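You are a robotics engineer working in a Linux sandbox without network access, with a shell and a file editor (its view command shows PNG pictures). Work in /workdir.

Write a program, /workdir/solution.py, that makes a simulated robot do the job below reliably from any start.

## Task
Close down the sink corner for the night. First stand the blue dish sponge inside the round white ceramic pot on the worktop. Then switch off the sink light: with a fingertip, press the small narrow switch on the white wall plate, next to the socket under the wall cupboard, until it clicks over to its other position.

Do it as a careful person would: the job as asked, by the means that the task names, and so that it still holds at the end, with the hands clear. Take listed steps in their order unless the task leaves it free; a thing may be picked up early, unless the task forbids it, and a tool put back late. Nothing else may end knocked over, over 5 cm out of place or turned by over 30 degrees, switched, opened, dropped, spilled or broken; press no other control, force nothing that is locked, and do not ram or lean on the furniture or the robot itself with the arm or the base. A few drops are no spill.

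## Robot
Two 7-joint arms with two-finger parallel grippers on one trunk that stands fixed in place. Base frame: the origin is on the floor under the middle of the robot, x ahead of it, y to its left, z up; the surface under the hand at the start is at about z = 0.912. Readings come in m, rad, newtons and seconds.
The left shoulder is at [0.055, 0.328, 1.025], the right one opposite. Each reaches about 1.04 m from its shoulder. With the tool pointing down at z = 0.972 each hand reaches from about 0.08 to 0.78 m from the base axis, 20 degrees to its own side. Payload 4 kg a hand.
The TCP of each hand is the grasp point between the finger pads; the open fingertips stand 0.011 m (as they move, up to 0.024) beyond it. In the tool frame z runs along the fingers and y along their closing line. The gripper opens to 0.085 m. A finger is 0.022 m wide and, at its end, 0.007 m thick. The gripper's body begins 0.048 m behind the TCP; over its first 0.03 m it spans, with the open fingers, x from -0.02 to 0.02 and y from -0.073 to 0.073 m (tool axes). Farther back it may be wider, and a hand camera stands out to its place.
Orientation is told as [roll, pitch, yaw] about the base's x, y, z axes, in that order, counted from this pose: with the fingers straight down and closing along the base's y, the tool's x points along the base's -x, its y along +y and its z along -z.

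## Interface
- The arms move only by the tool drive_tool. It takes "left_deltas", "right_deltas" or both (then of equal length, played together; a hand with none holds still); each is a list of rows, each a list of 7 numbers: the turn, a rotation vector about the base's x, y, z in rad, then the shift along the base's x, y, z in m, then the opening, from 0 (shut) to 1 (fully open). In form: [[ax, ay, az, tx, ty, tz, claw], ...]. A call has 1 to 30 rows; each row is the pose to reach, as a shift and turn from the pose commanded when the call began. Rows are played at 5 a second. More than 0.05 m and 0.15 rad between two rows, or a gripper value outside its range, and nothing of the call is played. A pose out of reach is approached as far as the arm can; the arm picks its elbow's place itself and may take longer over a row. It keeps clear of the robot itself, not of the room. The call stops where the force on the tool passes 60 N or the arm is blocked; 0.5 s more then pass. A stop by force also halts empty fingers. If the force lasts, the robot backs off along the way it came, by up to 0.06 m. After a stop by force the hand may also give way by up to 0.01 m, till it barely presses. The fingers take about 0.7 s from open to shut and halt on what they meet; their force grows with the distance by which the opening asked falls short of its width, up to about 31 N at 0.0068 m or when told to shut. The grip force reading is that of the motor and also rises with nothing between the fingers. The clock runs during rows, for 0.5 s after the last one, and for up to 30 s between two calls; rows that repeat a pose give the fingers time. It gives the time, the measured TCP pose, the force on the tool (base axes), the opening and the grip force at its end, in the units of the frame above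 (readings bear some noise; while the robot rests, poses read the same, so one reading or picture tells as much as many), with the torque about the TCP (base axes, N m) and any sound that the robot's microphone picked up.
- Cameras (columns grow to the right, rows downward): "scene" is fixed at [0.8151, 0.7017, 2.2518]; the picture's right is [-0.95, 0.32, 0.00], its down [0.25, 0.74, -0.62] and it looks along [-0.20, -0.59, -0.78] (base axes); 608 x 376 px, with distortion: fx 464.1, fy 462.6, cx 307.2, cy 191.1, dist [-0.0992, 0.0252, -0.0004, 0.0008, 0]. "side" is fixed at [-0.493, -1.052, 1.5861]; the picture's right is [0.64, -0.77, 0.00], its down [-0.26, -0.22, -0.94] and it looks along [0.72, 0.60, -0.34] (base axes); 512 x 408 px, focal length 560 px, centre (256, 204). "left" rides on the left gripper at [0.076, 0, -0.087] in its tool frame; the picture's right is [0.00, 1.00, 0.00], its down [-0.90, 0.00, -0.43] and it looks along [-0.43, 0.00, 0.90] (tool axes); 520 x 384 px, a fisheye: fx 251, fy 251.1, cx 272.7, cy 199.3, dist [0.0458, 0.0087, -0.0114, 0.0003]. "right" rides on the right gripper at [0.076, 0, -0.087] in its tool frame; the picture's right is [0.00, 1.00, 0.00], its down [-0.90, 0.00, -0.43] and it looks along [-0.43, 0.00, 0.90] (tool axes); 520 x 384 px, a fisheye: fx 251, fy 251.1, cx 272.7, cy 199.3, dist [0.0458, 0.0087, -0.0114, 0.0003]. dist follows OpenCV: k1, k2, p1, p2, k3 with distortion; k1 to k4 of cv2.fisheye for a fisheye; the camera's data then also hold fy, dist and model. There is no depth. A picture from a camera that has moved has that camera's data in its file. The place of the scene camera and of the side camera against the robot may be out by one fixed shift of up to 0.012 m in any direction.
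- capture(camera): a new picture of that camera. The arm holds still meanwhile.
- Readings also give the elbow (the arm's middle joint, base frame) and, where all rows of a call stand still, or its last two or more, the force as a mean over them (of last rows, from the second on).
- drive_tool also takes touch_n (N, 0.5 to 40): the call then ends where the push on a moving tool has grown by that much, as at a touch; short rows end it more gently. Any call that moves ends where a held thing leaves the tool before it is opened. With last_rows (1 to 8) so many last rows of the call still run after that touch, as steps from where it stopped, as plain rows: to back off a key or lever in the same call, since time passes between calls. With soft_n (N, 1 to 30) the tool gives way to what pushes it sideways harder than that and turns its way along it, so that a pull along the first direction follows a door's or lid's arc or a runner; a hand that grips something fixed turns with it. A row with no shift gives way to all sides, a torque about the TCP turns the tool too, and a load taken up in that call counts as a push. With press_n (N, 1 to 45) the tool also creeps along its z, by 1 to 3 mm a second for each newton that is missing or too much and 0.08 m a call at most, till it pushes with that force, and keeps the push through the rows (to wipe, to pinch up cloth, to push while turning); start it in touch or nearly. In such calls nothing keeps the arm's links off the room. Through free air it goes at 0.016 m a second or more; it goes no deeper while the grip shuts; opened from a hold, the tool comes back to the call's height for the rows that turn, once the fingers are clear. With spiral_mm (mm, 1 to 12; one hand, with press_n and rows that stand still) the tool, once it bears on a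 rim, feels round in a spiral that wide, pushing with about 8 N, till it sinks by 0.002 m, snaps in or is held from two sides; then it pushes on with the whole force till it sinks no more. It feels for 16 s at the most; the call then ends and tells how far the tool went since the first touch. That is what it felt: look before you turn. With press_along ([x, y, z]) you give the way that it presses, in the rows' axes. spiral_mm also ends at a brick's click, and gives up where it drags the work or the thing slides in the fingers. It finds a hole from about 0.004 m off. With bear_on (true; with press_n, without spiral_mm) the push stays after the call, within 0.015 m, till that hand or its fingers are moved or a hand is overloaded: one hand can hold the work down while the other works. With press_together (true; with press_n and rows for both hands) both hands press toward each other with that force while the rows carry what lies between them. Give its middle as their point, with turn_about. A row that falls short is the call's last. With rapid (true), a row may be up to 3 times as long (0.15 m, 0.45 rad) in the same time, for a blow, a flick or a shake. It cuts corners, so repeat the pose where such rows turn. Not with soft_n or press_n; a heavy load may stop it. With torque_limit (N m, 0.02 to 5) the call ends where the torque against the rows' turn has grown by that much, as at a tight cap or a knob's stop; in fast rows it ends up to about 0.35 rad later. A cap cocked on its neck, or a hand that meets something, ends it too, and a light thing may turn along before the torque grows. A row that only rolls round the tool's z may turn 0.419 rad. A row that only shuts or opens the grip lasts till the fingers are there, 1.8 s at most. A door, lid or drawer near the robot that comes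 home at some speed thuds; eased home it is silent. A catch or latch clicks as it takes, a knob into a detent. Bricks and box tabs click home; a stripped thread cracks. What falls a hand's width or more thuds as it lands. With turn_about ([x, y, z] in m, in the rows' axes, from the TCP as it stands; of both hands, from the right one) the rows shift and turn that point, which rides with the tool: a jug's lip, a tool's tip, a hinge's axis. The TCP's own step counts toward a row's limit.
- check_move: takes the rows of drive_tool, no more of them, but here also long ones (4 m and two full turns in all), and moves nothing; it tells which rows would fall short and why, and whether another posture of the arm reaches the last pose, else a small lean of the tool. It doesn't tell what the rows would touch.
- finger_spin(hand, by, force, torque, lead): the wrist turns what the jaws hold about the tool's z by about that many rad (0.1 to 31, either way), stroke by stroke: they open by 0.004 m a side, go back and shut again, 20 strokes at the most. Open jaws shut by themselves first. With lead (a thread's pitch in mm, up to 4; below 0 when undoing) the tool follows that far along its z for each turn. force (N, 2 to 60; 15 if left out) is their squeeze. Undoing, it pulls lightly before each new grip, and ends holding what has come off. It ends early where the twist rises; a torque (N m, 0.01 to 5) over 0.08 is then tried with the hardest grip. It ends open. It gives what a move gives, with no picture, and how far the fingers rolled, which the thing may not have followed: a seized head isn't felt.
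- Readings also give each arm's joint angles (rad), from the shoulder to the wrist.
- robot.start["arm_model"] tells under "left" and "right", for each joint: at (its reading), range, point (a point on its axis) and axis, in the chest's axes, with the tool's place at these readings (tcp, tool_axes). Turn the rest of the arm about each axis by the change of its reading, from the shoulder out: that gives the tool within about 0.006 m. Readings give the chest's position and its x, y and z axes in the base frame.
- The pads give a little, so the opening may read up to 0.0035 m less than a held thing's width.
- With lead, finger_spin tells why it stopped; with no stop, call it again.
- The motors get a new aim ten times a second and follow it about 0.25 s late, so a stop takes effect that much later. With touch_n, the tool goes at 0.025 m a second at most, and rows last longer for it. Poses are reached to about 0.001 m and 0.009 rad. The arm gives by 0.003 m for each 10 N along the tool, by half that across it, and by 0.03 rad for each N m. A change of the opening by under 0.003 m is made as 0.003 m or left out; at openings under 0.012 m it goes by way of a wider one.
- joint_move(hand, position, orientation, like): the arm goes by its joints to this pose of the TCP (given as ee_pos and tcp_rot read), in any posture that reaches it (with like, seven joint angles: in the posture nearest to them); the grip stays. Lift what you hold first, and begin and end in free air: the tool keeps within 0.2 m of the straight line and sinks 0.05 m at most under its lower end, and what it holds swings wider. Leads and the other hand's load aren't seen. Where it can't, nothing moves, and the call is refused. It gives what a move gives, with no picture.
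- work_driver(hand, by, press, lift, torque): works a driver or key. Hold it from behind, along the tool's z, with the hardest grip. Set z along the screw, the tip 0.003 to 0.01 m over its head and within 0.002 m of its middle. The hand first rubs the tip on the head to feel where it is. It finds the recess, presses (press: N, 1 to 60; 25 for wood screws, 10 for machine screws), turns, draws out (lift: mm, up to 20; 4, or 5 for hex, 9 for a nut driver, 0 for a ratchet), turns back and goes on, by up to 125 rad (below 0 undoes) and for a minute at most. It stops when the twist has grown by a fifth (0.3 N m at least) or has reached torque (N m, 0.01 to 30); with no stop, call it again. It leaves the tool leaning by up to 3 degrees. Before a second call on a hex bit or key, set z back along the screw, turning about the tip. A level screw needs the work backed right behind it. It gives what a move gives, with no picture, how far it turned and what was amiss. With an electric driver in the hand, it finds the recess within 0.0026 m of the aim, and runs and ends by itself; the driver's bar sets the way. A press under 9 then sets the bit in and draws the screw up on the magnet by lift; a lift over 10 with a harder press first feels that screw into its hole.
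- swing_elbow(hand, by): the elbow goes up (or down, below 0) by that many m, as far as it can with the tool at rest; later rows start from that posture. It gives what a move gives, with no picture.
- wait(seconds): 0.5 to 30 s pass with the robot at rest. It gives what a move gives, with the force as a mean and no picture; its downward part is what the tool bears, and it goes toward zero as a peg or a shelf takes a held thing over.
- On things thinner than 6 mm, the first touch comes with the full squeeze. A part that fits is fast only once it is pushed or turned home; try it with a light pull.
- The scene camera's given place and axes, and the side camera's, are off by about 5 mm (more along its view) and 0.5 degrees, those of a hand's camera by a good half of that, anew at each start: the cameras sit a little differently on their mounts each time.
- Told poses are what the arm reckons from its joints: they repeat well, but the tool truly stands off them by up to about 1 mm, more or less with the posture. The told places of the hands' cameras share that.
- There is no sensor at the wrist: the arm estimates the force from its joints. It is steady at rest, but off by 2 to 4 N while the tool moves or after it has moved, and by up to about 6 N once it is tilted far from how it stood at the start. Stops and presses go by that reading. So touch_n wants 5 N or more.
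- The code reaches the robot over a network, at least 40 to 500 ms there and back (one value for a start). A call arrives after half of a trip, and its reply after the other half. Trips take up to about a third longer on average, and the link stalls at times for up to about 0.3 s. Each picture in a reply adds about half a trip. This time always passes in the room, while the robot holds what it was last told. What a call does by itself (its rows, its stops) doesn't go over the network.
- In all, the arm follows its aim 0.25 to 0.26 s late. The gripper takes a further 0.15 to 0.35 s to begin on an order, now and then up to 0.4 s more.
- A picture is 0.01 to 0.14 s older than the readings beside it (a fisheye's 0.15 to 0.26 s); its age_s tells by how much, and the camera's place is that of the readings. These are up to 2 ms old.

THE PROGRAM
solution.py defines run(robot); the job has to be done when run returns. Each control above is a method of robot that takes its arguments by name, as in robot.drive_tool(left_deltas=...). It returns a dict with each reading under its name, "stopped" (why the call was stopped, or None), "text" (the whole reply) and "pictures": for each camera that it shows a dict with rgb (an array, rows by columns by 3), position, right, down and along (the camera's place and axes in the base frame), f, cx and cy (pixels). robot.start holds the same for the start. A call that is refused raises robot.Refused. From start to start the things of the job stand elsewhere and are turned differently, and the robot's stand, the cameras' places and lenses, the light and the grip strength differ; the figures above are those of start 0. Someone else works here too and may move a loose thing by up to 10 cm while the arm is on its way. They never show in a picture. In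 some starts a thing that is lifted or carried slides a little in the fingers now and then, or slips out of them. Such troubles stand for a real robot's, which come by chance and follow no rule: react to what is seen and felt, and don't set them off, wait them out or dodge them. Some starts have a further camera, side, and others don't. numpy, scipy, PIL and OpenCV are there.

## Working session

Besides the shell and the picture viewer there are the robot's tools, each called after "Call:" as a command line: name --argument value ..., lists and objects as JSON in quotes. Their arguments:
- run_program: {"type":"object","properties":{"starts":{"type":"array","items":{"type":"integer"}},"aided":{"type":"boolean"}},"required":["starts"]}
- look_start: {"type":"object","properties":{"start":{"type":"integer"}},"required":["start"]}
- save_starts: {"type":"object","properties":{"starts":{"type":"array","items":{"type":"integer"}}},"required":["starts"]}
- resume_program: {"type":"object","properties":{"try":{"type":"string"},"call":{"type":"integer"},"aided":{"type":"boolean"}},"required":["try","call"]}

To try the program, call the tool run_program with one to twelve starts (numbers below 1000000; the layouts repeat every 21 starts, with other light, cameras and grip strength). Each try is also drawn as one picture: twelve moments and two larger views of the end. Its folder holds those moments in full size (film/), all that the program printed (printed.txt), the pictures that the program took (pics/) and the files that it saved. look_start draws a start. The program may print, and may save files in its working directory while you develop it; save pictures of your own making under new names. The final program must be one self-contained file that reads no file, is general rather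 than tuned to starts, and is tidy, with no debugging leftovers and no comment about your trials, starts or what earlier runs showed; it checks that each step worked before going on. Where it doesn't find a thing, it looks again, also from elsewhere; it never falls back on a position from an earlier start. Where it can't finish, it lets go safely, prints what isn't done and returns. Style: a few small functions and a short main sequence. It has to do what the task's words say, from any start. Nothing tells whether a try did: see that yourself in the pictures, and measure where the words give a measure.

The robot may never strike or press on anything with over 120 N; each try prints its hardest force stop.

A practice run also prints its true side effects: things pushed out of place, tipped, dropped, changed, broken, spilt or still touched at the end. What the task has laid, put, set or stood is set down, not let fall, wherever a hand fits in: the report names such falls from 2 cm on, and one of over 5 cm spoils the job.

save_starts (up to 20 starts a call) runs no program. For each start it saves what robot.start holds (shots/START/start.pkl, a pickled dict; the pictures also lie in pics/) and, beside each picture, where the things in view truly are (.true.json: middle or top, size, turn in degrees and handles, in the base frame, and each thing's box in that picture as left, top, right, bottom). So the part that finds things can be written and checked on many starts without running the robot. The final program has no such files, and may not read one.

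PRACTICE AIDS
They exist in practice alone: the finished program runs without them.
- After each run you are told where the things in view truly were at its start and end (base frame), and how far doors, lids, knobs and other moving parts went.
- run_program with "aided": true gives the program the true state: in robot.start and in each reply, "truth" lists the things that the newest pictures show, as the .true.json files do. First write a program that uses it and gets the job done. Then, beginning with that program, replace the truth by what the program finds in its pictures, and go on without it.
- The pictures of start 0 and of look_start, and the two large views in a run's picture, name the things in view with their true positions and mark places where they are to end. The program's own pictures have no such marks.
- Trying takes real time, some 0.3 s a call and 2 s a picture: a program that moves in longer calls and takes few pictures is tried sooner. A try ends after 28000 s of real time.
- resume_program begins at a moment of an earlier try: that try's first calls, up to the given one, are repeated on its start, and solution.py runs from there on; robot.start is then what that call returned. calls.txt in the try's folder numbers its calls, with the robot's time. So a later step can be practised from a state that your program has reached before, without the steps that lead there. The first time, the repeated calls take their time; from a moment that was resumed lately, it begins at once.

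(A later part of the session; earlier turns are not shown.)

Call:
run_program --starts '[2111,2112,2113,2114,2115,2116,2117,2118,2119,2120]'

```text
start 2111: the program ran to its end; ended at 90 s after 41 calls; force stops 0; side effects: none; picture: runs/017_start2111/film.png
truly, at the start (base frame, m): dish sponge middle [0.536, -0.066, 0.958]; sink light switch middle [0.976, -0.038, 1.197], turned to 25.0 degrees (shut -25.0, open 25.0); burner grate middle [0.451, -0.377, 0.931], turned -96.0 degrees; front left burner knob middle [0.296, -0.336, 0.832], turned to 0.0 degrees (shut 0.0, open 160.0); rear left burner knob middle [0.285, -0.43, 0.832], turned to 0.0 degrees (shut 0.0, open 160.0); right tip-out tray middle [0.418, 0.393, 0.774], turned to -0.0 degrees (shut 0.0, open 42.0); kettle lid middle [0.717, -0.44, 1.083], turned -88.0 degrees; stove kettle middle [0.717, -0.426, 1.058], turned -88.0 degrees; oven knob middle [0.271, -0.569, 0.832], turned to 0.0 degrees (shut 0.0, open 270.0); burner grate middle [0.717, -0.426, 0.931], turned -96.0 degrees; sponge pot middle [0.695, -0.113, 0.964], turned 162.0 degrees
truly, at the end (base frame, m): dish sponge middle [0.696, -0.11, 0.994]; sink light switch middle [0.976, -0.038, 1.188], turned to -25.0 degrees (shut -25.0, open 25.0); sponge pot middle [0.695, -0.113, 0.964], turned 162.0 degrees; kettle lid middle [0.717, -0.44, 1.083], turned -88.0 degrees; stove kettle middle [0.717, -0.426, 1.058], turned -88.0 degrees; burner grate middle [0.717, -0.426, 0.931], turned -96.0 degrees
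truly, parts that move: sink light switch turns from -25 (shut) to 25 (open) degrees: 25 at the start, -25 to 25 on the way, -25 at the end; front left burner knob turns from 0 (shut) to 160 (open) degrees: 0 at the start, 0 to 0 on the way, 0 at the end; rear left burner knob turns from 0 (shut) to 160 (open) degrees: 0 at the start, 0 to 0 on the way, 0 at the end; right tip-out tray turns from 0 (shut) to 42 (open) degrees: -0 at the start, -0 to -0 on the way, -0 at the end; oven knob turns from 0 (shut) to 270 (open) degrees: 0 at the start, 0 to 0 on the way, 0 at the end; rear right burner knob turns from 0 (shut) to 160 (open) degrees: 0 at the start, 0 to 0 on the way, 0 at the end; front right burner knob turns from 0 (shut) to 160 (open) degrees: 0 at the start, 0 to 0 on the way, 0 at the end; top kitchen drawer slides from 0 (shut) to 360 (open) mm: 0 at the start, 0 to 0 on the way, 0 at the end
Done: the sponge stands in the pot and the switch has clicked over.

start 2112: the program ran to its end; ended at 94 s after 42 calls; force stops 0; side effects: none; picture: runs/017_start2112/film.png
truly, at the start (base frame, m): dish sponge middle [0.49, -0.313, 0.958]; sink light switch middle [0.863, -0.35, 1.197], turned to 25.0 degrees (shut -25.0, open 25.0); faucet spout middle [0.629, 0.348, 1.171], turned to 0.0 degrees (shut -10.0, open 85.0); sponge pot middle [0.587, -0.51, 0.964], turned 23.0 degrees; top kitchen drawer middle [0.439, -0.413, 0.764], slid to 0.0 (shut 0.0, open 0.36); dish soap pump middle [0.748, 0.481, 1.17], slid to -0.0 (shut 0.0, open 0.016); left tip-out tray middle [0.228, 0.474, 0.774], turned to -0.0 degrees (shut 0.0, open 42.0); faucet lever middle [0.754, 0.213, 0.996], turned to 0.0 degrees (shut 0.0, open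 50.0); dish soap bottle middle [0.758, 0.482, 1.03], turned -88.0 degrees
truly, at the end (base frame, m): dish sponge middle [0.586, -0.509, 0.994]; sink light switch middle [0.863, -0.35, 1.188], turned to -25.0 degrees (shut -25.0, open 25.0); sponge pot middle [0.587, -0.51, 0.964], turned 23.0 degrees; paper towel roll middle [0.394, 0.788, 1.051], turned -88.0 degrees; left tip-out tray middle [0.228, 0.474, 0.774], turned to -0.0 degrees (shut 0.0, open 42.0); stove kettle middle [0.663, -0.772, 1.058], turned -80.0 degrees
truly, parts that move: sink light switch turns from -25 (shut) to 25 (open) degrees: 25 at the start, -25 to 25 on the way, -25 at the end; faucet spout turns from -10 (shut) to 85 (open) degrees: 0 at the start, 0 to 0 on the way, 0 at the end; top kitchen drawer slides from 0 (shut) to 360 (open) mm: 0 at the start, 0 to 0 on the way, 0 at the end; dish soap pump slides from 0 (shut) to 16 (open) mm: -0 at the start, -0 to -0 on the way, -0 at the end; left tip-out tray turns from 0 (shut) to 42 (open) degrees: -0 at the start, -0 to -0 on the way, -0 at the end; faucet lever turns from 0 (shut) to 50 (open) degrees: 0 at the start, 0 to 0 on the way, 0 at the end; front left burner knob turns from 0 (shut) to 160 (open) degrees: 0 at the start, 0 to 0 on the way, 0 at the end; rear left burner knob turns from 0 (shut) to 160 (open) degrees: 0 at the start, 0 to 0 on the way, 0 at the end
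Done: the sponge stands in the pot and the switch has clicked over.

start 2113: the program ran to its end; ended at 110 s after 50 calls; force stops 0; side effects: none; picture: runs/017_start2113/film.png
truly, at the start (base frame, m): dish sponge middle [0.585, -0.172, 0.958]; sponge pot top [0.964, -0.117, 0.948], turned -139.0 degrees; sink light switch middle [1.041, -0.079, 1.197], turned to 25.0 degrees (shut -25.0, open 25.0); burner grate middle [0.568, -0.488, 0.931], turned -88.0 degrees; front left burner knob middle [0.409, -0.469, 0.832], turned to 0.0 degrees (shut 0.0, open 160.0); right tip-out tray middle [0.428, 0.27, 0.774], turned to -0.0 degrees (shut 0.0, open 42.0); rear left burner knob middle [0.412, -0.564, 0.832], turned to 0.0 degrees (shut 0.0, open 160.0)
truly, at the end (base frame, m): dish sponge middle [0.967, -0.118, 0.994]; sponge pot top [0.964, -0.117, 0.948], turned -139.0 degrees; sink light switch middle [1.041, -0.079, 1.188], turned to -25.0 degrees (shut -25.0, open 25.0); sponge pot middle [0.964, -0.117, 0.964], turned -139.0 degrees; kettle lid middle [0.841, -0.513, 1.083], turned -80.0 degrees; stove kettle middle [0.839, -0.499, 1.058], turned -80.0 degrees
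truly, parts that move: sink light switch turns from -25 (shut) to 25 (open) degrees: 25 at the start, -25 to 25 on the way, -25 at the end; front left burner knob turns from 0 (shut) to 160 (open) degrees: 0 at the start, 0 to 0 on the way, 0 at the end; right tip-out tray turns from 0 (shut) to 42 (open) degrees: -0 at the start, -0 to -0 on the way, -0 at the end; rear left burner knob turns from 0 (shut) to 160 (open) degrees: 0 at the start, 0 to 0 on the way, 0 at the end; oven knob turns from 0 (shut) to 270 (open) degrees: 0 at the start, 0 to 0 on the way, 0 at the end; top kitchen drawer slides from 0 (shut) to 360 (open) mm: 0 at the start, 0 to 0 on the way, 0 at the end; second kitchen drawer slides from 0 (shut) to 360 (open) mm: 0 at the start, 0 to 0 on the way, 0 at the end
Done: the sponge stands in the pot and the switch has clicked over.

start 2114: the program ran to its end; ended at 107 s after 41 calls; force stops 0; side effects: none; picture: runs/017_start2114/film.png
truly, at the start (base frame, m): dish sponge middle [0.327, -0.288, 0.958]; sponge pot top [0.743, -0.404, 0.948], turned 149.0 degrees; sink light switch middle [0.9, -0.259, 1.197], turned to 25.0 degrees (shut -25.0, open 25.0); faucet spout middle [0.614, 0.42, 1.171], turned to 0.0 degrees (shut -10.0, open 85.0); top kitchen drawer middle [0.483, -0.353, 0.764], slid to 0.0 (shut 0.0, open 0.36); faucet lever middle [0.749, 0.294, 0.996], turned to 0.0 degrees (shut 0.0, open 50.0); dish soap pump middle [0.723, 0.561, 1.17], slid to -0.0 (shut 0.0, open 0.016); sponge pot middle [0.743, -0.404, 0.964], turned 149.0 degrees; burner grate middle [0.463, -0.706, 0.931], turned -83.0 degrees; left tip-out tray middle [0.205, 0.515, 0.774], turned to -0.0 degrees (shut 0.0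, open 42.0); dish soap bottle middle [0.733, 0.563, 1.03], turned -83.0 degrees
truly, at the end (base frame, m): dish sponge middle [0.745, -0.403, 0.994]; sponge pot top [0.743, -0.404, 0.948], turned 149.0 degrees; sink light switch middle [0.9, -0.259, 1.188], turned to -25.0 degrees (shut -25.0, open 25.0); sponge pot middle [0.743, -0.404, 0.964], turned 149.0 degrees; paper towel roll middle [0.339, 0.839, 1.051], turned -83.0 degrees; left tip-out tray middle [0.205, 0.515, 0.774], turned to -0.0 degrees (shut 0.0, open 42.0); stove kettle middle [0.734, -0.694, 1.058], turned -75.0 degrees
truly, parts that move: sink light switch turns from -25 (shut) to 25 (open) degrees: 25 at the start, -25 to 25 on the way, -25 at the end; faucet spout turns from -10 (shut) to 85 (open) degrees: 0 at the start, 0 to 0 on the way, 0 at the end; top kitchen drawer slides from 0 (shut) to 360 (open) mm: 0 at the start, 0 to 0 on the way, 0 at the end; faucet lever turns from 0 (shut) to 50 (open) degrees: 0 at the start, 0 to 0 on the way, 0 at the end; dish soap pump slides from 0 (shut) to 16 (open) mm: -0 at the start, -0 to -0 on the way, -0 at the end; left tip-out tray turns from 0 (shut) to 42 (open) degrees: -0 at the start, -0 to -0 on the way, -0 at the end; front left burner knob turns from 0 (shut) to 160 (open) degrees: 0 at the start, 0 to 0 on the way, 0 at the end; rear left burner knob turns from 0 (shut) to 160 (open) degrees: 0 at the start, 0 to 0 on the way, 0 at the end
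Done: the sponge stands in the pot and the switch has clicked over.

start 2115: the program ran to its end; ended at 89 s after 41 calls; force stops 0; side effects: none; picture: runs/017_start2115/film.png
truly, at the start (base frame, m): dish sponge middle [0.595, -0.411, 0.958]; sponge pot middle [0.444, -0.519, 0.964], turned -58.0 degrees; faucet spout middle [0.702, 0.273, 1.171], turned to 0.0 degrees (shut -10.0, open 85.0); left tip-out tray middle [0.294, 0.374, 0.774], turned to -0.0 degrees (shut 0.0, open 42.0); paper towel roll middle [0.415, 0.695, 1.051], turned -84.0 degrees; right tip-out tray middle [0.342, -0.103, 0.774], turned to -0.0 degrees (shut 0.0, open 42.0); top kitchen drawer middle [0.558, -0.498, 0.764], slid to 0.0 (shut 0.0, open 0.36); dish soap pump middle [0.813, 0.412, 1.17], slid to -0.0 (shut 0.0, open 0.016)
truly, at the end (base frame, m): dish sponge middle [0.445, -0.52, 0.994]; sink light switch middle [0.977, -0.411, 1.188], turned to -25.0 degrees (shut -25.0, open 25.0); faucet spout middle [0.702, 0.273, 1.171], turned to 0.0 degrees (shut -10.0, open 85.0); left tip-out tray middle [0.294, 0.374, 0.774], turned to -0.0 degrees (shut 0.0, open 42.0); paper towel roll middle [0.415, 0.695, 1.051], turned -84.0 degrees; dish soap pump middle [0.813, 0.412, 1.17], slid to -0.0 (shut 0.0, open 0.016); kettle lid middle [0.806, -0.857, 1.083], turned -76.0 degrees; stove kettle middle [0.803, -0.843, 1.058], turned -76.0 degrees
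truly, parts that move: faucet spout turns from -10 (shut) to 85 (open) degrees: 0 at the start, 0 to 0 on the way, 0 at the end; left tip-out tray turns from 0 (shut) to 42 (open) degrees: -0 at the start, -0 to -0 on the way, -0 at the end; right tip-out tray turns from 0 (shut) to 42 (open) degrees: -0 at the start, -0 to -0 on the way, -0 at the end; top kitchen drawer slides from 0 (shut) to 360 (open) mm: 0 at the start, 0 to 0 on the way, 0 at the end; dish soap pump slides from 0 (shut) to 16 (open) mm: -0 at the start, -0 to -0 on the way, -0 at the end; sink light switch turns from -25 (shut) to 25 (open) degrees: 25 at the start, -25 to 25 on the way, -25 at the end; second kitchen drawer slides from 0 (shut) to 360 (open) mm: 0 at the start, 0 to 0 on the way, 0 at the end; front left burner knob turns from 0 (shut) to 160 (open) degrees: 0 at the start, 0 to 0 on the way, 0 at the end
Done: the sponge stands in the pot and the switch has clicked over.

start 2116: the program ran to its end; ended at 97 s after 42 calls; force stops 0; side effects: none; picture: runs/017_start2116/film.png
truly, at the start (base frame, m): dish sponge middle [0.493, -0.045, 0.958]; sponge pot top [0.623, -0.101, 0.948], turned 168.0 degrees; sink light switch middle [0.884, -0.055, 1.197], turned to 25.0 degrees (shut -25.0, open 25.0); burner grate middle [0.409, -0.462, 0.931], turned -88.0 degrees; front left burner knob middle [0.25, -0.442, 0.832], turned to 0.0 degrees (shut 0.0, open 160.0); kettle lid middle [0.682, -0.488, 1.083], turned -80.0 degrees; stove kettle middle [0.679, -0.474, 1.058], turned -80.0 degrees; right tip-out tray middle [0.273, 0.297, 0.774], turned to -0.0 degrees (shut 0.0, open 42.0); rear left burner knob middle [0.252, -0.537, 0.832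], turned to 0.0 degrees (shut 0.0, open 160.0); burner grate middle [0.679, -0.474, 0.931], turned -88.0 degrees; sponge pot middle [0.623, -0.101, 0.964], turned 168.0 degrees; faucet spout middle [0.659, 0.646, 1.171], turned to 0.0 degrees (shut -10.0, open 85.0); top kitchen drawer middle [0.46, -0.113, 0.764], slid to 0.0 (shut 0.0, open 0.36)
truly, at the end (base frame, m): dish sponge middle [0.626, -0.1, 0.994]; sponge pot top [0.623, -0.101, 0.948], turned 168.0 degrees; sink light switch middle [0.884, -0.055, 1.188], turned to -25.0 degrees (shut -25.0, open 25.0); sponge pot middle [0.623, -0.101, 0.964], turned 168.0 degrees; kettle lid middle [0.682, -0.488, 1.083], turned -80.0 degrees; stove kettle middle [0.679, -0.474, 1.058], turned -80.0 degrees; burner grate middle [0.679, -0.474, 0.931], turned -88.0 degrees
truly, parts that move: sink light switch turns from -25 (shut) to 25 (open) degrees: 25 at the start, -25 to 25 on the way, -25 at the end; front left burner knob turns from 0 (shut) to 160 (open) degrees: 0 at the start, 0 to 0 on the way, 0 at the end; right tip-out tray turns from 0 (shut) to 42 (open) degrees: -0 at the start, -0 to -0 on the way, -0 at the end; rear left burner knob turns from 0 (shut) to 160 (open) degrees: 0 at the start, 0 to 0 on the way, 0 at the end; faucet spout turns from -10 (shut) to 85 (open) degrees: 0 at the start, 0 to 0 on the way, 0 at the end; top kitchen drawer slides from 0 (shut) to 360 (open) mm: 0 at the start, 0 to 0 on the way, 0 at the end; oven knob turns from 0 (shut) to 270 (open) degrees: 0 at the start, 0 to 0 on the way, 0 at the end; rear right burner knob turns from 0 (shut) to 160 (open) degrees: 0 at the start, 0 to 0 on the way, 0 at the end
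Done: the sponge stands in the pot and the switch has clicked over.

start 2117: the program ran to its end; ended at 101 s after 41 calls; force stops 0; side effects: none; picture: runs/017_start2117/film.png
truly, at the start (base frame, m): dish sponge middle [0.574, 0.047, 0.958]; sponge pot top [0.566, 0.219, 0.948], turned -167.0 degrees; sink light switch middle [0.97, 0.142, 1.197], turned to 25.0 degrees (shut -25.0, open 25.0); burner grate middle [0.482, -0.249, 0.931], turned -90.0 degrees; sponge pot middle [0.566, 0.219, 0.964], turned -167.0 degrees; rear left burner knob middle [0.323, -0.319, 0.832], turned to 0.0 degrees (shut 0.0, open 160.0); front left burner knob middle [0.323, -0.224, 0.832], turned to 0.0 degrees (shut 0.0, open 160.0); oven knob middle [0.322, -0.458, 0.832], turned to 0.0 degrees (shut 0.0, open 270.0); kettle lid middle [0.753, -0.285, 1.083], turned -82.0 degrees; burner grate middle [0.479, -0.669, 0.931], turned -90.0 degrees; right tip-out tray middle [0.371, 0.514, 0.774], turned to -0.0 degrees (shut 0.0, open 42.0); stove kettle middle [0.751, -0.27, 1.058], turned -82.0 degrees; rear right burner knob middle [0.321, -0.597, 0.832], turned to 0.0 degrees (shut 0.0, open 160.0); burner grate middle [0.751, -0.27, 0.931], turned -90.0 degrees
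truly, at the end (base frame, m): dish sponge middle [0.568, 0.221, 0.994]; sink light switch middle [0.97, 0.142, 1.188], turned to -25.0 degrees (shut -25.0, open 25.0); sponge pot middle [0.566, 0.219, 0.964], turned -167.0 degrees; rear right burner knob middle [0.321, -0.597, 0.832], turned to 0.0 degrees (shut 0.0, open 160.0); front right burner knob middle [0.321, -0.692, 0.832], turned to 0.0 degrees (shut 0.0, open 160.0); oven knob middle [0.322, -0.458, 0.832], turned to 0.0 degrees (shut 0.0, open 270.0); burner grate middle [0.479, -0.669, 0.931], turned -90.0 degrees; kettle lid middle [0.753, -0.285, 1.083], turned -82.0 degrees; stove kettle middle [0.751, -0.27, 1.058], turned -82.0 degrees
truly, parts that move: sink light switch turns from -25 (shut) to 25 (open) degrees: 25 at the start, -25 to 25 on the way, -25 at the end; rear left burner knob turns from 0 (shut) to 160 (open) degrees: 0 at the start, 0 to 0 on the way, 0 at the end; front left burner knob turns from 0 (shut) to 160 (open) degrees: 0 at the start, 0 to 0 on the way, 0 at the end; oven knob turns from 0 (shut) to 270 (open) degrees: 0 at the start, 0 to 0 on the way, 0 at the end; right tip-out tray turns from 0 (shut) to 42 (open) degrees: -0 at the start, -0 to -0 on the way, -0 at the end; rear right burner knob turns from 0 (shut) to 160 (open) degrees: 0 at the start, 0 to 0 on the way, 0 at the end; front right burner knob turns from 0 (shut) to 160 (open) degrees: 0 at the start, 0 to 0 on the way, 0 at the end; top kitchen drawer slides from 0 (shut) to 360 (open) mm: 0 at the start, 0 to 0 on the way, 0 at the end
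Done: the sponge stands in the pot and the switch has clicked over.

start 2118: the program ran to its end; ended at 102 s after 43 calls; force stops 0; side effects: none; picture: runs/017_start2118/film.png
truly, at the start (base frame, m): dish sponge middle [0.442, 0.011, 0.958]; sink light switch middle [1.007, 0.027, 1.197], turned to 25.0 degrees (shut -25.0, open 25.0); burner grate middle [0.51, -0.352, 0.931], turned -92.0 degrees; front left burner knob middle [0.352, -0.324, 0.832], turned to 0.0 degrees (shut 0.0, open 160.0); rear left burner knob middle [0.349, -0.419, 0.832], turned to 0.0 degrees (shut 0.0, open 160.0); right tip-out tray middle [0.416, 0.413, 0.774], turned to -0.0 degrees (shut 0.0, open 42.0); oven knob middle [0.345, -0.558, 0.832], turned to 0.0 degrees (shut 0.0, open 270.0); kettle lid middle [0.781, -0.394, 1.083], turned -84.0 degrees; stove kettle middle [0.779, -0.38, 1.058], turned -84.0 degrees; burner grate middle [0.779, -0.38, 0.931], turned -92.0 degrees
truly, at the end (base frame, m): dish sponge middle [0.881, 0.11, 0.994]; sink light switch middle [1.007, 0.027, 1.188], turned to -25.0 degrees (shut -25.0, open 25.0); sponge pot middle [0.878, 0.109, 0.964], turned -68.0 degrees; oven knob middle [0.345, -0.558, 0.832], turned to 0.0 degrees (shut 0.0, open 270.0); rear right burner knob middle [0.341, -0.697, 0.832], turned to 0.0 degrees (shut 0.0, open 160.0); front right burner knob middle [0.339, -0.792, 0.832], turned to 0.0 degrees (shut 0.0, open 160.0); rear left burner knob middle [0.349, -0.419, 0.832], turned to 0.0 degrees (shut 0.0, open 160.0); kettle lid middle [0.781, -0.394, 1.083], turned -84.0 degrees
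truly, parts that move: sink light switch turns from -25 (shut) to 25 (open) degrees: 25 at the start, -25 to 25 on the way, -25 at the end; front left burner knob turns from 0 (shut) to 160 (open) degrees: 0 at the start, 0 to 0 on the way, 0 at the end; rear left burner knob turns from 0 (shut) to 160 (open) degrees: 0 at the start, 0 to 0 on the way, 0 at the end; right tip-out tray turns from 0 (shut) to 42 (open) degrees: -0 at the start, -0 to -0 on the way, -0 at the end; oven knob turns from 0 (shut) to 270 (open) degrees: 0 at the start, 0 to 0 on the way, 0 at the end; rear right burner knob turns from 0 (shut) to 160 (open) degrees: 0 at the start, 0 to 0 on the way, 0 at the end; front right burner knob turns from 0 (shut) to 160 (open) degrees: 0 at the start, 0 to 0 on the way, 0 at the end; top kitchen drawer slides from 0 (shut) to 360 (open) mm: 0 at the start, 0 to 0 on the way, 0 at the end
Done: the sponge stands in the pot and the switch has clicked over.

start 2119: the program ran to its end; ended at 96 s after 43 calls; force stops 0; side effects: none; picture: runs/017_start2119/film.png
truly, at the start (base frame, m): dish sponge middle [0.528, -0.034, 0.958]; sponge pot top [0.534, 0.242, 0.948], turned -26.0 degrees; sink light switch middle [1.0, 0.125, 1.197], turned to 25.0 degrees (shut -25.0, open 25.0); burner grate middle [0.516, -0.27, 0.931], turned -90.0 degrees; sponge pot middle [0.534, 0.242, 0.964], turned -26.0 degrees; rear left burner knob middle [0.358, -0.342, 0.832], turned to 0.0 degrees (shut 0.0, open 160.0); front left burner knob middle [0.357, -0.247, 0.832], turned to 0.0 degrees (shut 0.0, open 160.0); oven knob middle [0.358, -0.481, 0.832], turned to 0.0 degrees (shut 0.0, open 270.0); right tip-out tray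 middle [0.397, 0.492, 0.774], turned to -0.0 degrees (shut 0.0, open 42.0); rear right burner knob middle [0.359, -0.62, 0.832], turned to 0.0 degrees (shut 0.0, open 160.0); kettle lid middle [0.788, -0.303, 1.083], turned -82.0 degrees; burner grate middle [0.518, -0.69, 0.931], turned -90.0 degrees; stove kettle middle [0.786, -0.289, 1.058], turned -82.0 degrees
truly, at the end (base frame, m): dish sponge middle [0.535, 0.241, 0.994]; sink light switch middle [1.0, 0.125, 1.188], turned to -25.0 degrees (shut -25.0, open 25.0); rear right burner knob middle [0.359, -0.62, 0.832], turned to 0.0 degrees (shut 0.0, open 160.0); sponge pot middle [0.534, 0.242, 0.964], turned -26.0 degrees; front right burner knob middle [0.359, -0.715, 0.832], turned to 0.0 degrees (shut 0.0, open 160.0); oven knob middle [0.358, -0.481, 0.832], turned to 0.0 degrees (shut 0.0, open 270.0); kettle lid middle [0.788, -0.303, 1.083], turned -82.0 degrees; stove kettle middle [0.786, -0.289, 1.058], turned -82.0 degrees
truly, parts that move: sink light switch turns from -25 (shut) to 25 (open) degrees: 25 at the start, -25 to 25 on the way, -25 at the end; rear left burner knob turns from 0 (shut) to 160 (open) degrees: 0 at the start, 0 to 0 on the way, 0 at the end; front left burner knob turns from 0 (shut) to 160 (open) degrees: 0 at the start, 0 to 0 on the way, 0 at the end; oven knob turns from 0 (shut) to 270 (open) degrees: 0 at the start, 0 to 0 on the way, 0 at the end; right tip-out tray turns from 0 (shut) to 42 (open) degrees: -0 at the start, -0 to -0 on the way, -0 at the end; rear right burner knob turns from 0 (shut) to 160 (open) degrees: 0 at the start, 0 to 0 on the way, 0 at the end; front right burner knob turns from 0 (shut) to 160 (open) degrees: 0 at the start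, 0 to 0 on the way, 0 at the end; top kitchen drawer slides from 0 (shut) to 360 (open) mm: 0 at the start, 0 to 0 on the way, 0 at the end
Done: the sponge stands in the pot and the switch has clicked over.

start 2120: the program ran to its end; ended at 99 s after 41 calls; force stops 0; side effects: none; picture: runs/017_start2120/film.png
truly, at the start (base frame, m): dish sponge middle [0.276, -0.526, 0.958]; sponge pot top [0.693, -0.451, 0.948], turned 81.0 degrees; sink light switch middle [0.798, -0.559, 1.197], turned to 25.0 degrees (shut -25.0, open 25.0); paper towel roll middle [0.438, 0.625, 1.051], turned -94.0 degrees; faucet spout middle [0.642, 0.161, 1.171], turned to 0.0 degrees (shut -10.0, open 85.0); left tip-out tray middle [0.257, 0.329, 0.774], turned to -0.0 degrees (shut 0.0, open 42.0); sponge pot middle [0.693, -0.451, 0.964], turned 81.0 degrees; dish soap pump middle [0.774, 0.28, 1.17], slid to -0.0 (shut 0.0, open 0.016); right tip-out tray middle [0.224, -0.149, 0.774], turned to -0.0 degrees (shut 0.0, open 42.0); dish soap bottle middle [0.785, 0.279, 1.03], turned -94.0 degrees
truly, at the end (base frame, m): dish sponge middle [0.692, -0.453, 0.994]; sponge pot top [0.693, -0.451, 0.948], turned 81.0 degrees; sink light switch middle [0.798, -0.559, 1.188], turned to -25.0 degrees (shut -25.0, open 25.0); sponge pot middle [0.693, -0.451, 0.964], turned 81.0 degrees; paper towel roll middle [0.438, 0.625, 1.051], turned -94.0 degrees; faucet spout middle [0.642, 0.161, 1.171], turned to 0.0 degrees (shut -10.0, open 85.0); left tip-out tray middle [0.257, 0.329, 0.774], turned to -0.0 degrees (shut 0.0, open 42.0); dish soap pump middle [0.774, 0.28, 1.17], slid to -0.0 (shut 0.0, open 0.016); dish soap bottle middle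 [0.785, 0.279, 1.03], turned -94.0 degrees; kettle lid middle [0.556, -0.97, 1.083], turned -86.0 degrees; stove kettle middle [0.555, -0.956, 1.058], turned -86.0 degrees
truly, parts that move: sink light switch turns from -25 (shut) to 25 (open) degrees: 25 at the start, -25 to 25 on the way, -25 at the end; faucet spout turns from -10 (shut) to 85 (open) degrees: 0 at the start, 0 to 0 on the way, 0 at the end; left tip-out tray turns from 0 (shut) to 42 (open) degrees: -0 at the start, -0 to -0 on the way, -0 at the end; dish soap pump slides from 0 (shut) to 16 (open) mm: -0 at the start, -0 to -0 on the way, -0 at the end; right tip-out tray turns from 0 (shut) to 42 (open) degrees: -0 at the start, -0 to -0 on the way, -0 at the end; faucet lever turns from 0 (shut) to 50 (open) degrees: 0 at the start, 0 to 0 on the way, 0 at the end
Done: the sponge stands in the pot and the switch has clicked over.
```

View /workdir/runs/016_start2107/film.png

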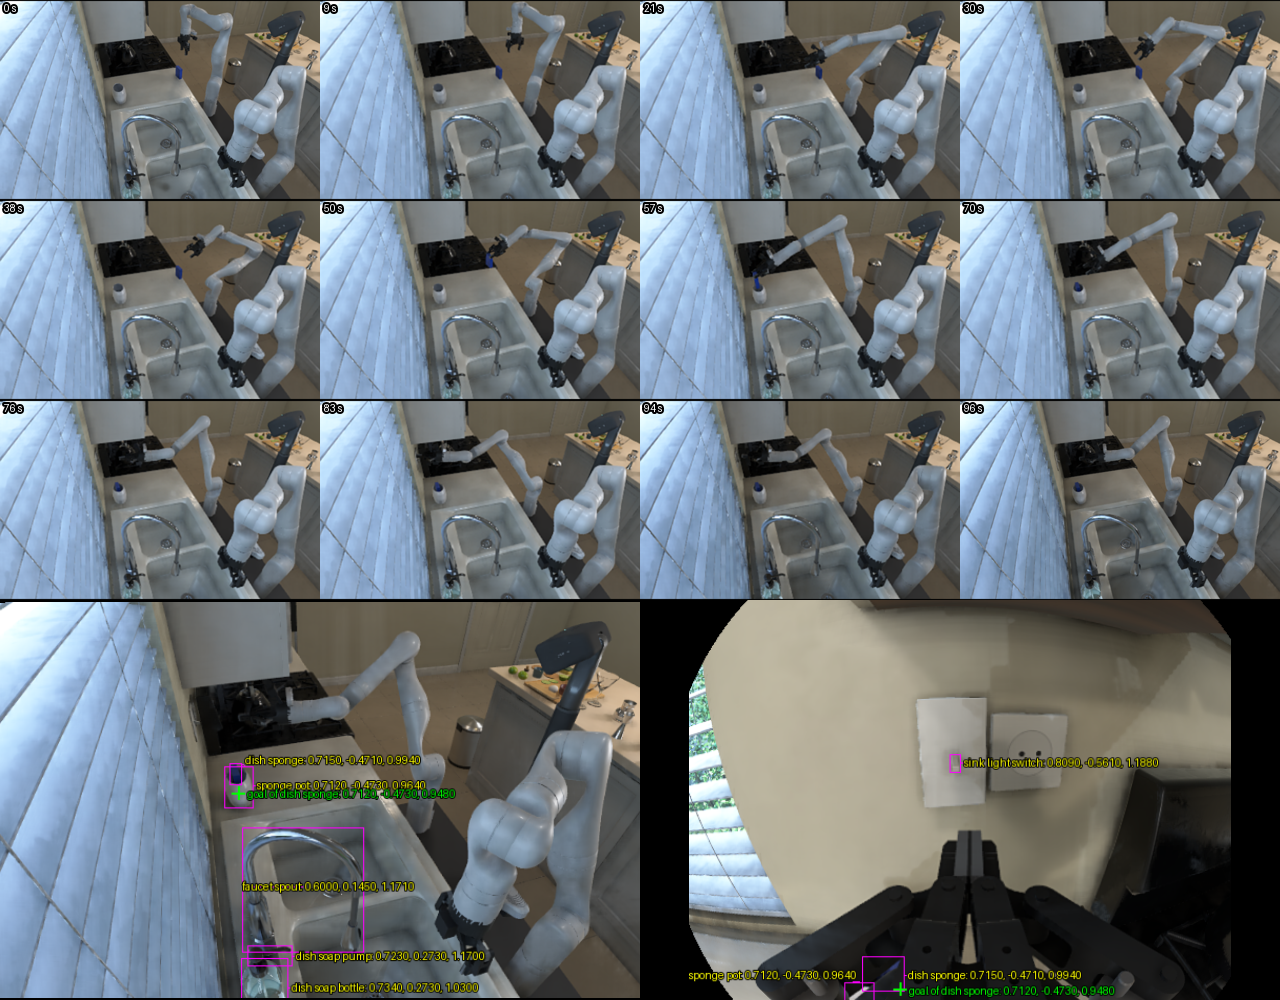

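```bash
cd /workdir && cut -c1-170 runs/017_start2113/calls.txt; ls runs/017_start2113/pics | grep png
```

```text
1 3.0 s drive_tool
2 5.2 s drive_tool
3 7.9 s drive_tool
4 10.6 s drive_tool
5 16.3 s joint_move
6 18.6 s drive_tool
7 20.9 s drive_tool
8 23.6 s drive_tool
9 23.9 s capture
10 26.1 s drive_tool
11 28.0 s drive_tool
12 28.2 s capture
13 34.1 s drive_tool
14 35.9 s drive_tool
15 36.1 s capture
16 39.3 s drive_tool
17 41.2 s drive_tool
18 41.4 s capture
19 48.7 s drive_tool
20 48.9 s capture
21 51.9 s drive_tool
22 58.0 s drive_tool
23 58.2 s capture
24 60.7 s drive_tool
25 63.0 s drive_tool
26 66.3 s drive_tool
27 69.3 s drive_tool
28 69.5 s capture
29 72.2 s drive_tool
30 72.5 s capture
31 77.8 s drive_tool
32 79.3 s drive_tool
33 82.0 s drive_tool
34 83.9 s drive_tool
35 84.1 s capture
36 86.4 s drive_tool
37 89.6 s drive_tool
38 92.6 s drive_tool
39 92.8 s capture
40 95.2 s drive_tool
41 98.8 s drive_tool
42 99.9 s drive_tool
43 101.0 s drive_tool
44 102.1 s drive_tool
45 103.2 s drive_tool
46 104.3 s drive_tool
47 105.4 s drive_tool
48 106.5 s drive_tool
49 108.2 s drive_tool
50 109.9 s drive_tool
000_left.png
000_right.png
000_scene.png
000_side.png
013_right.png
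016_right.png
020_right.png
024_right.png
027_right.png
031_right.png
037_right.png
040_right.png
047_right.png
052_right.png
```

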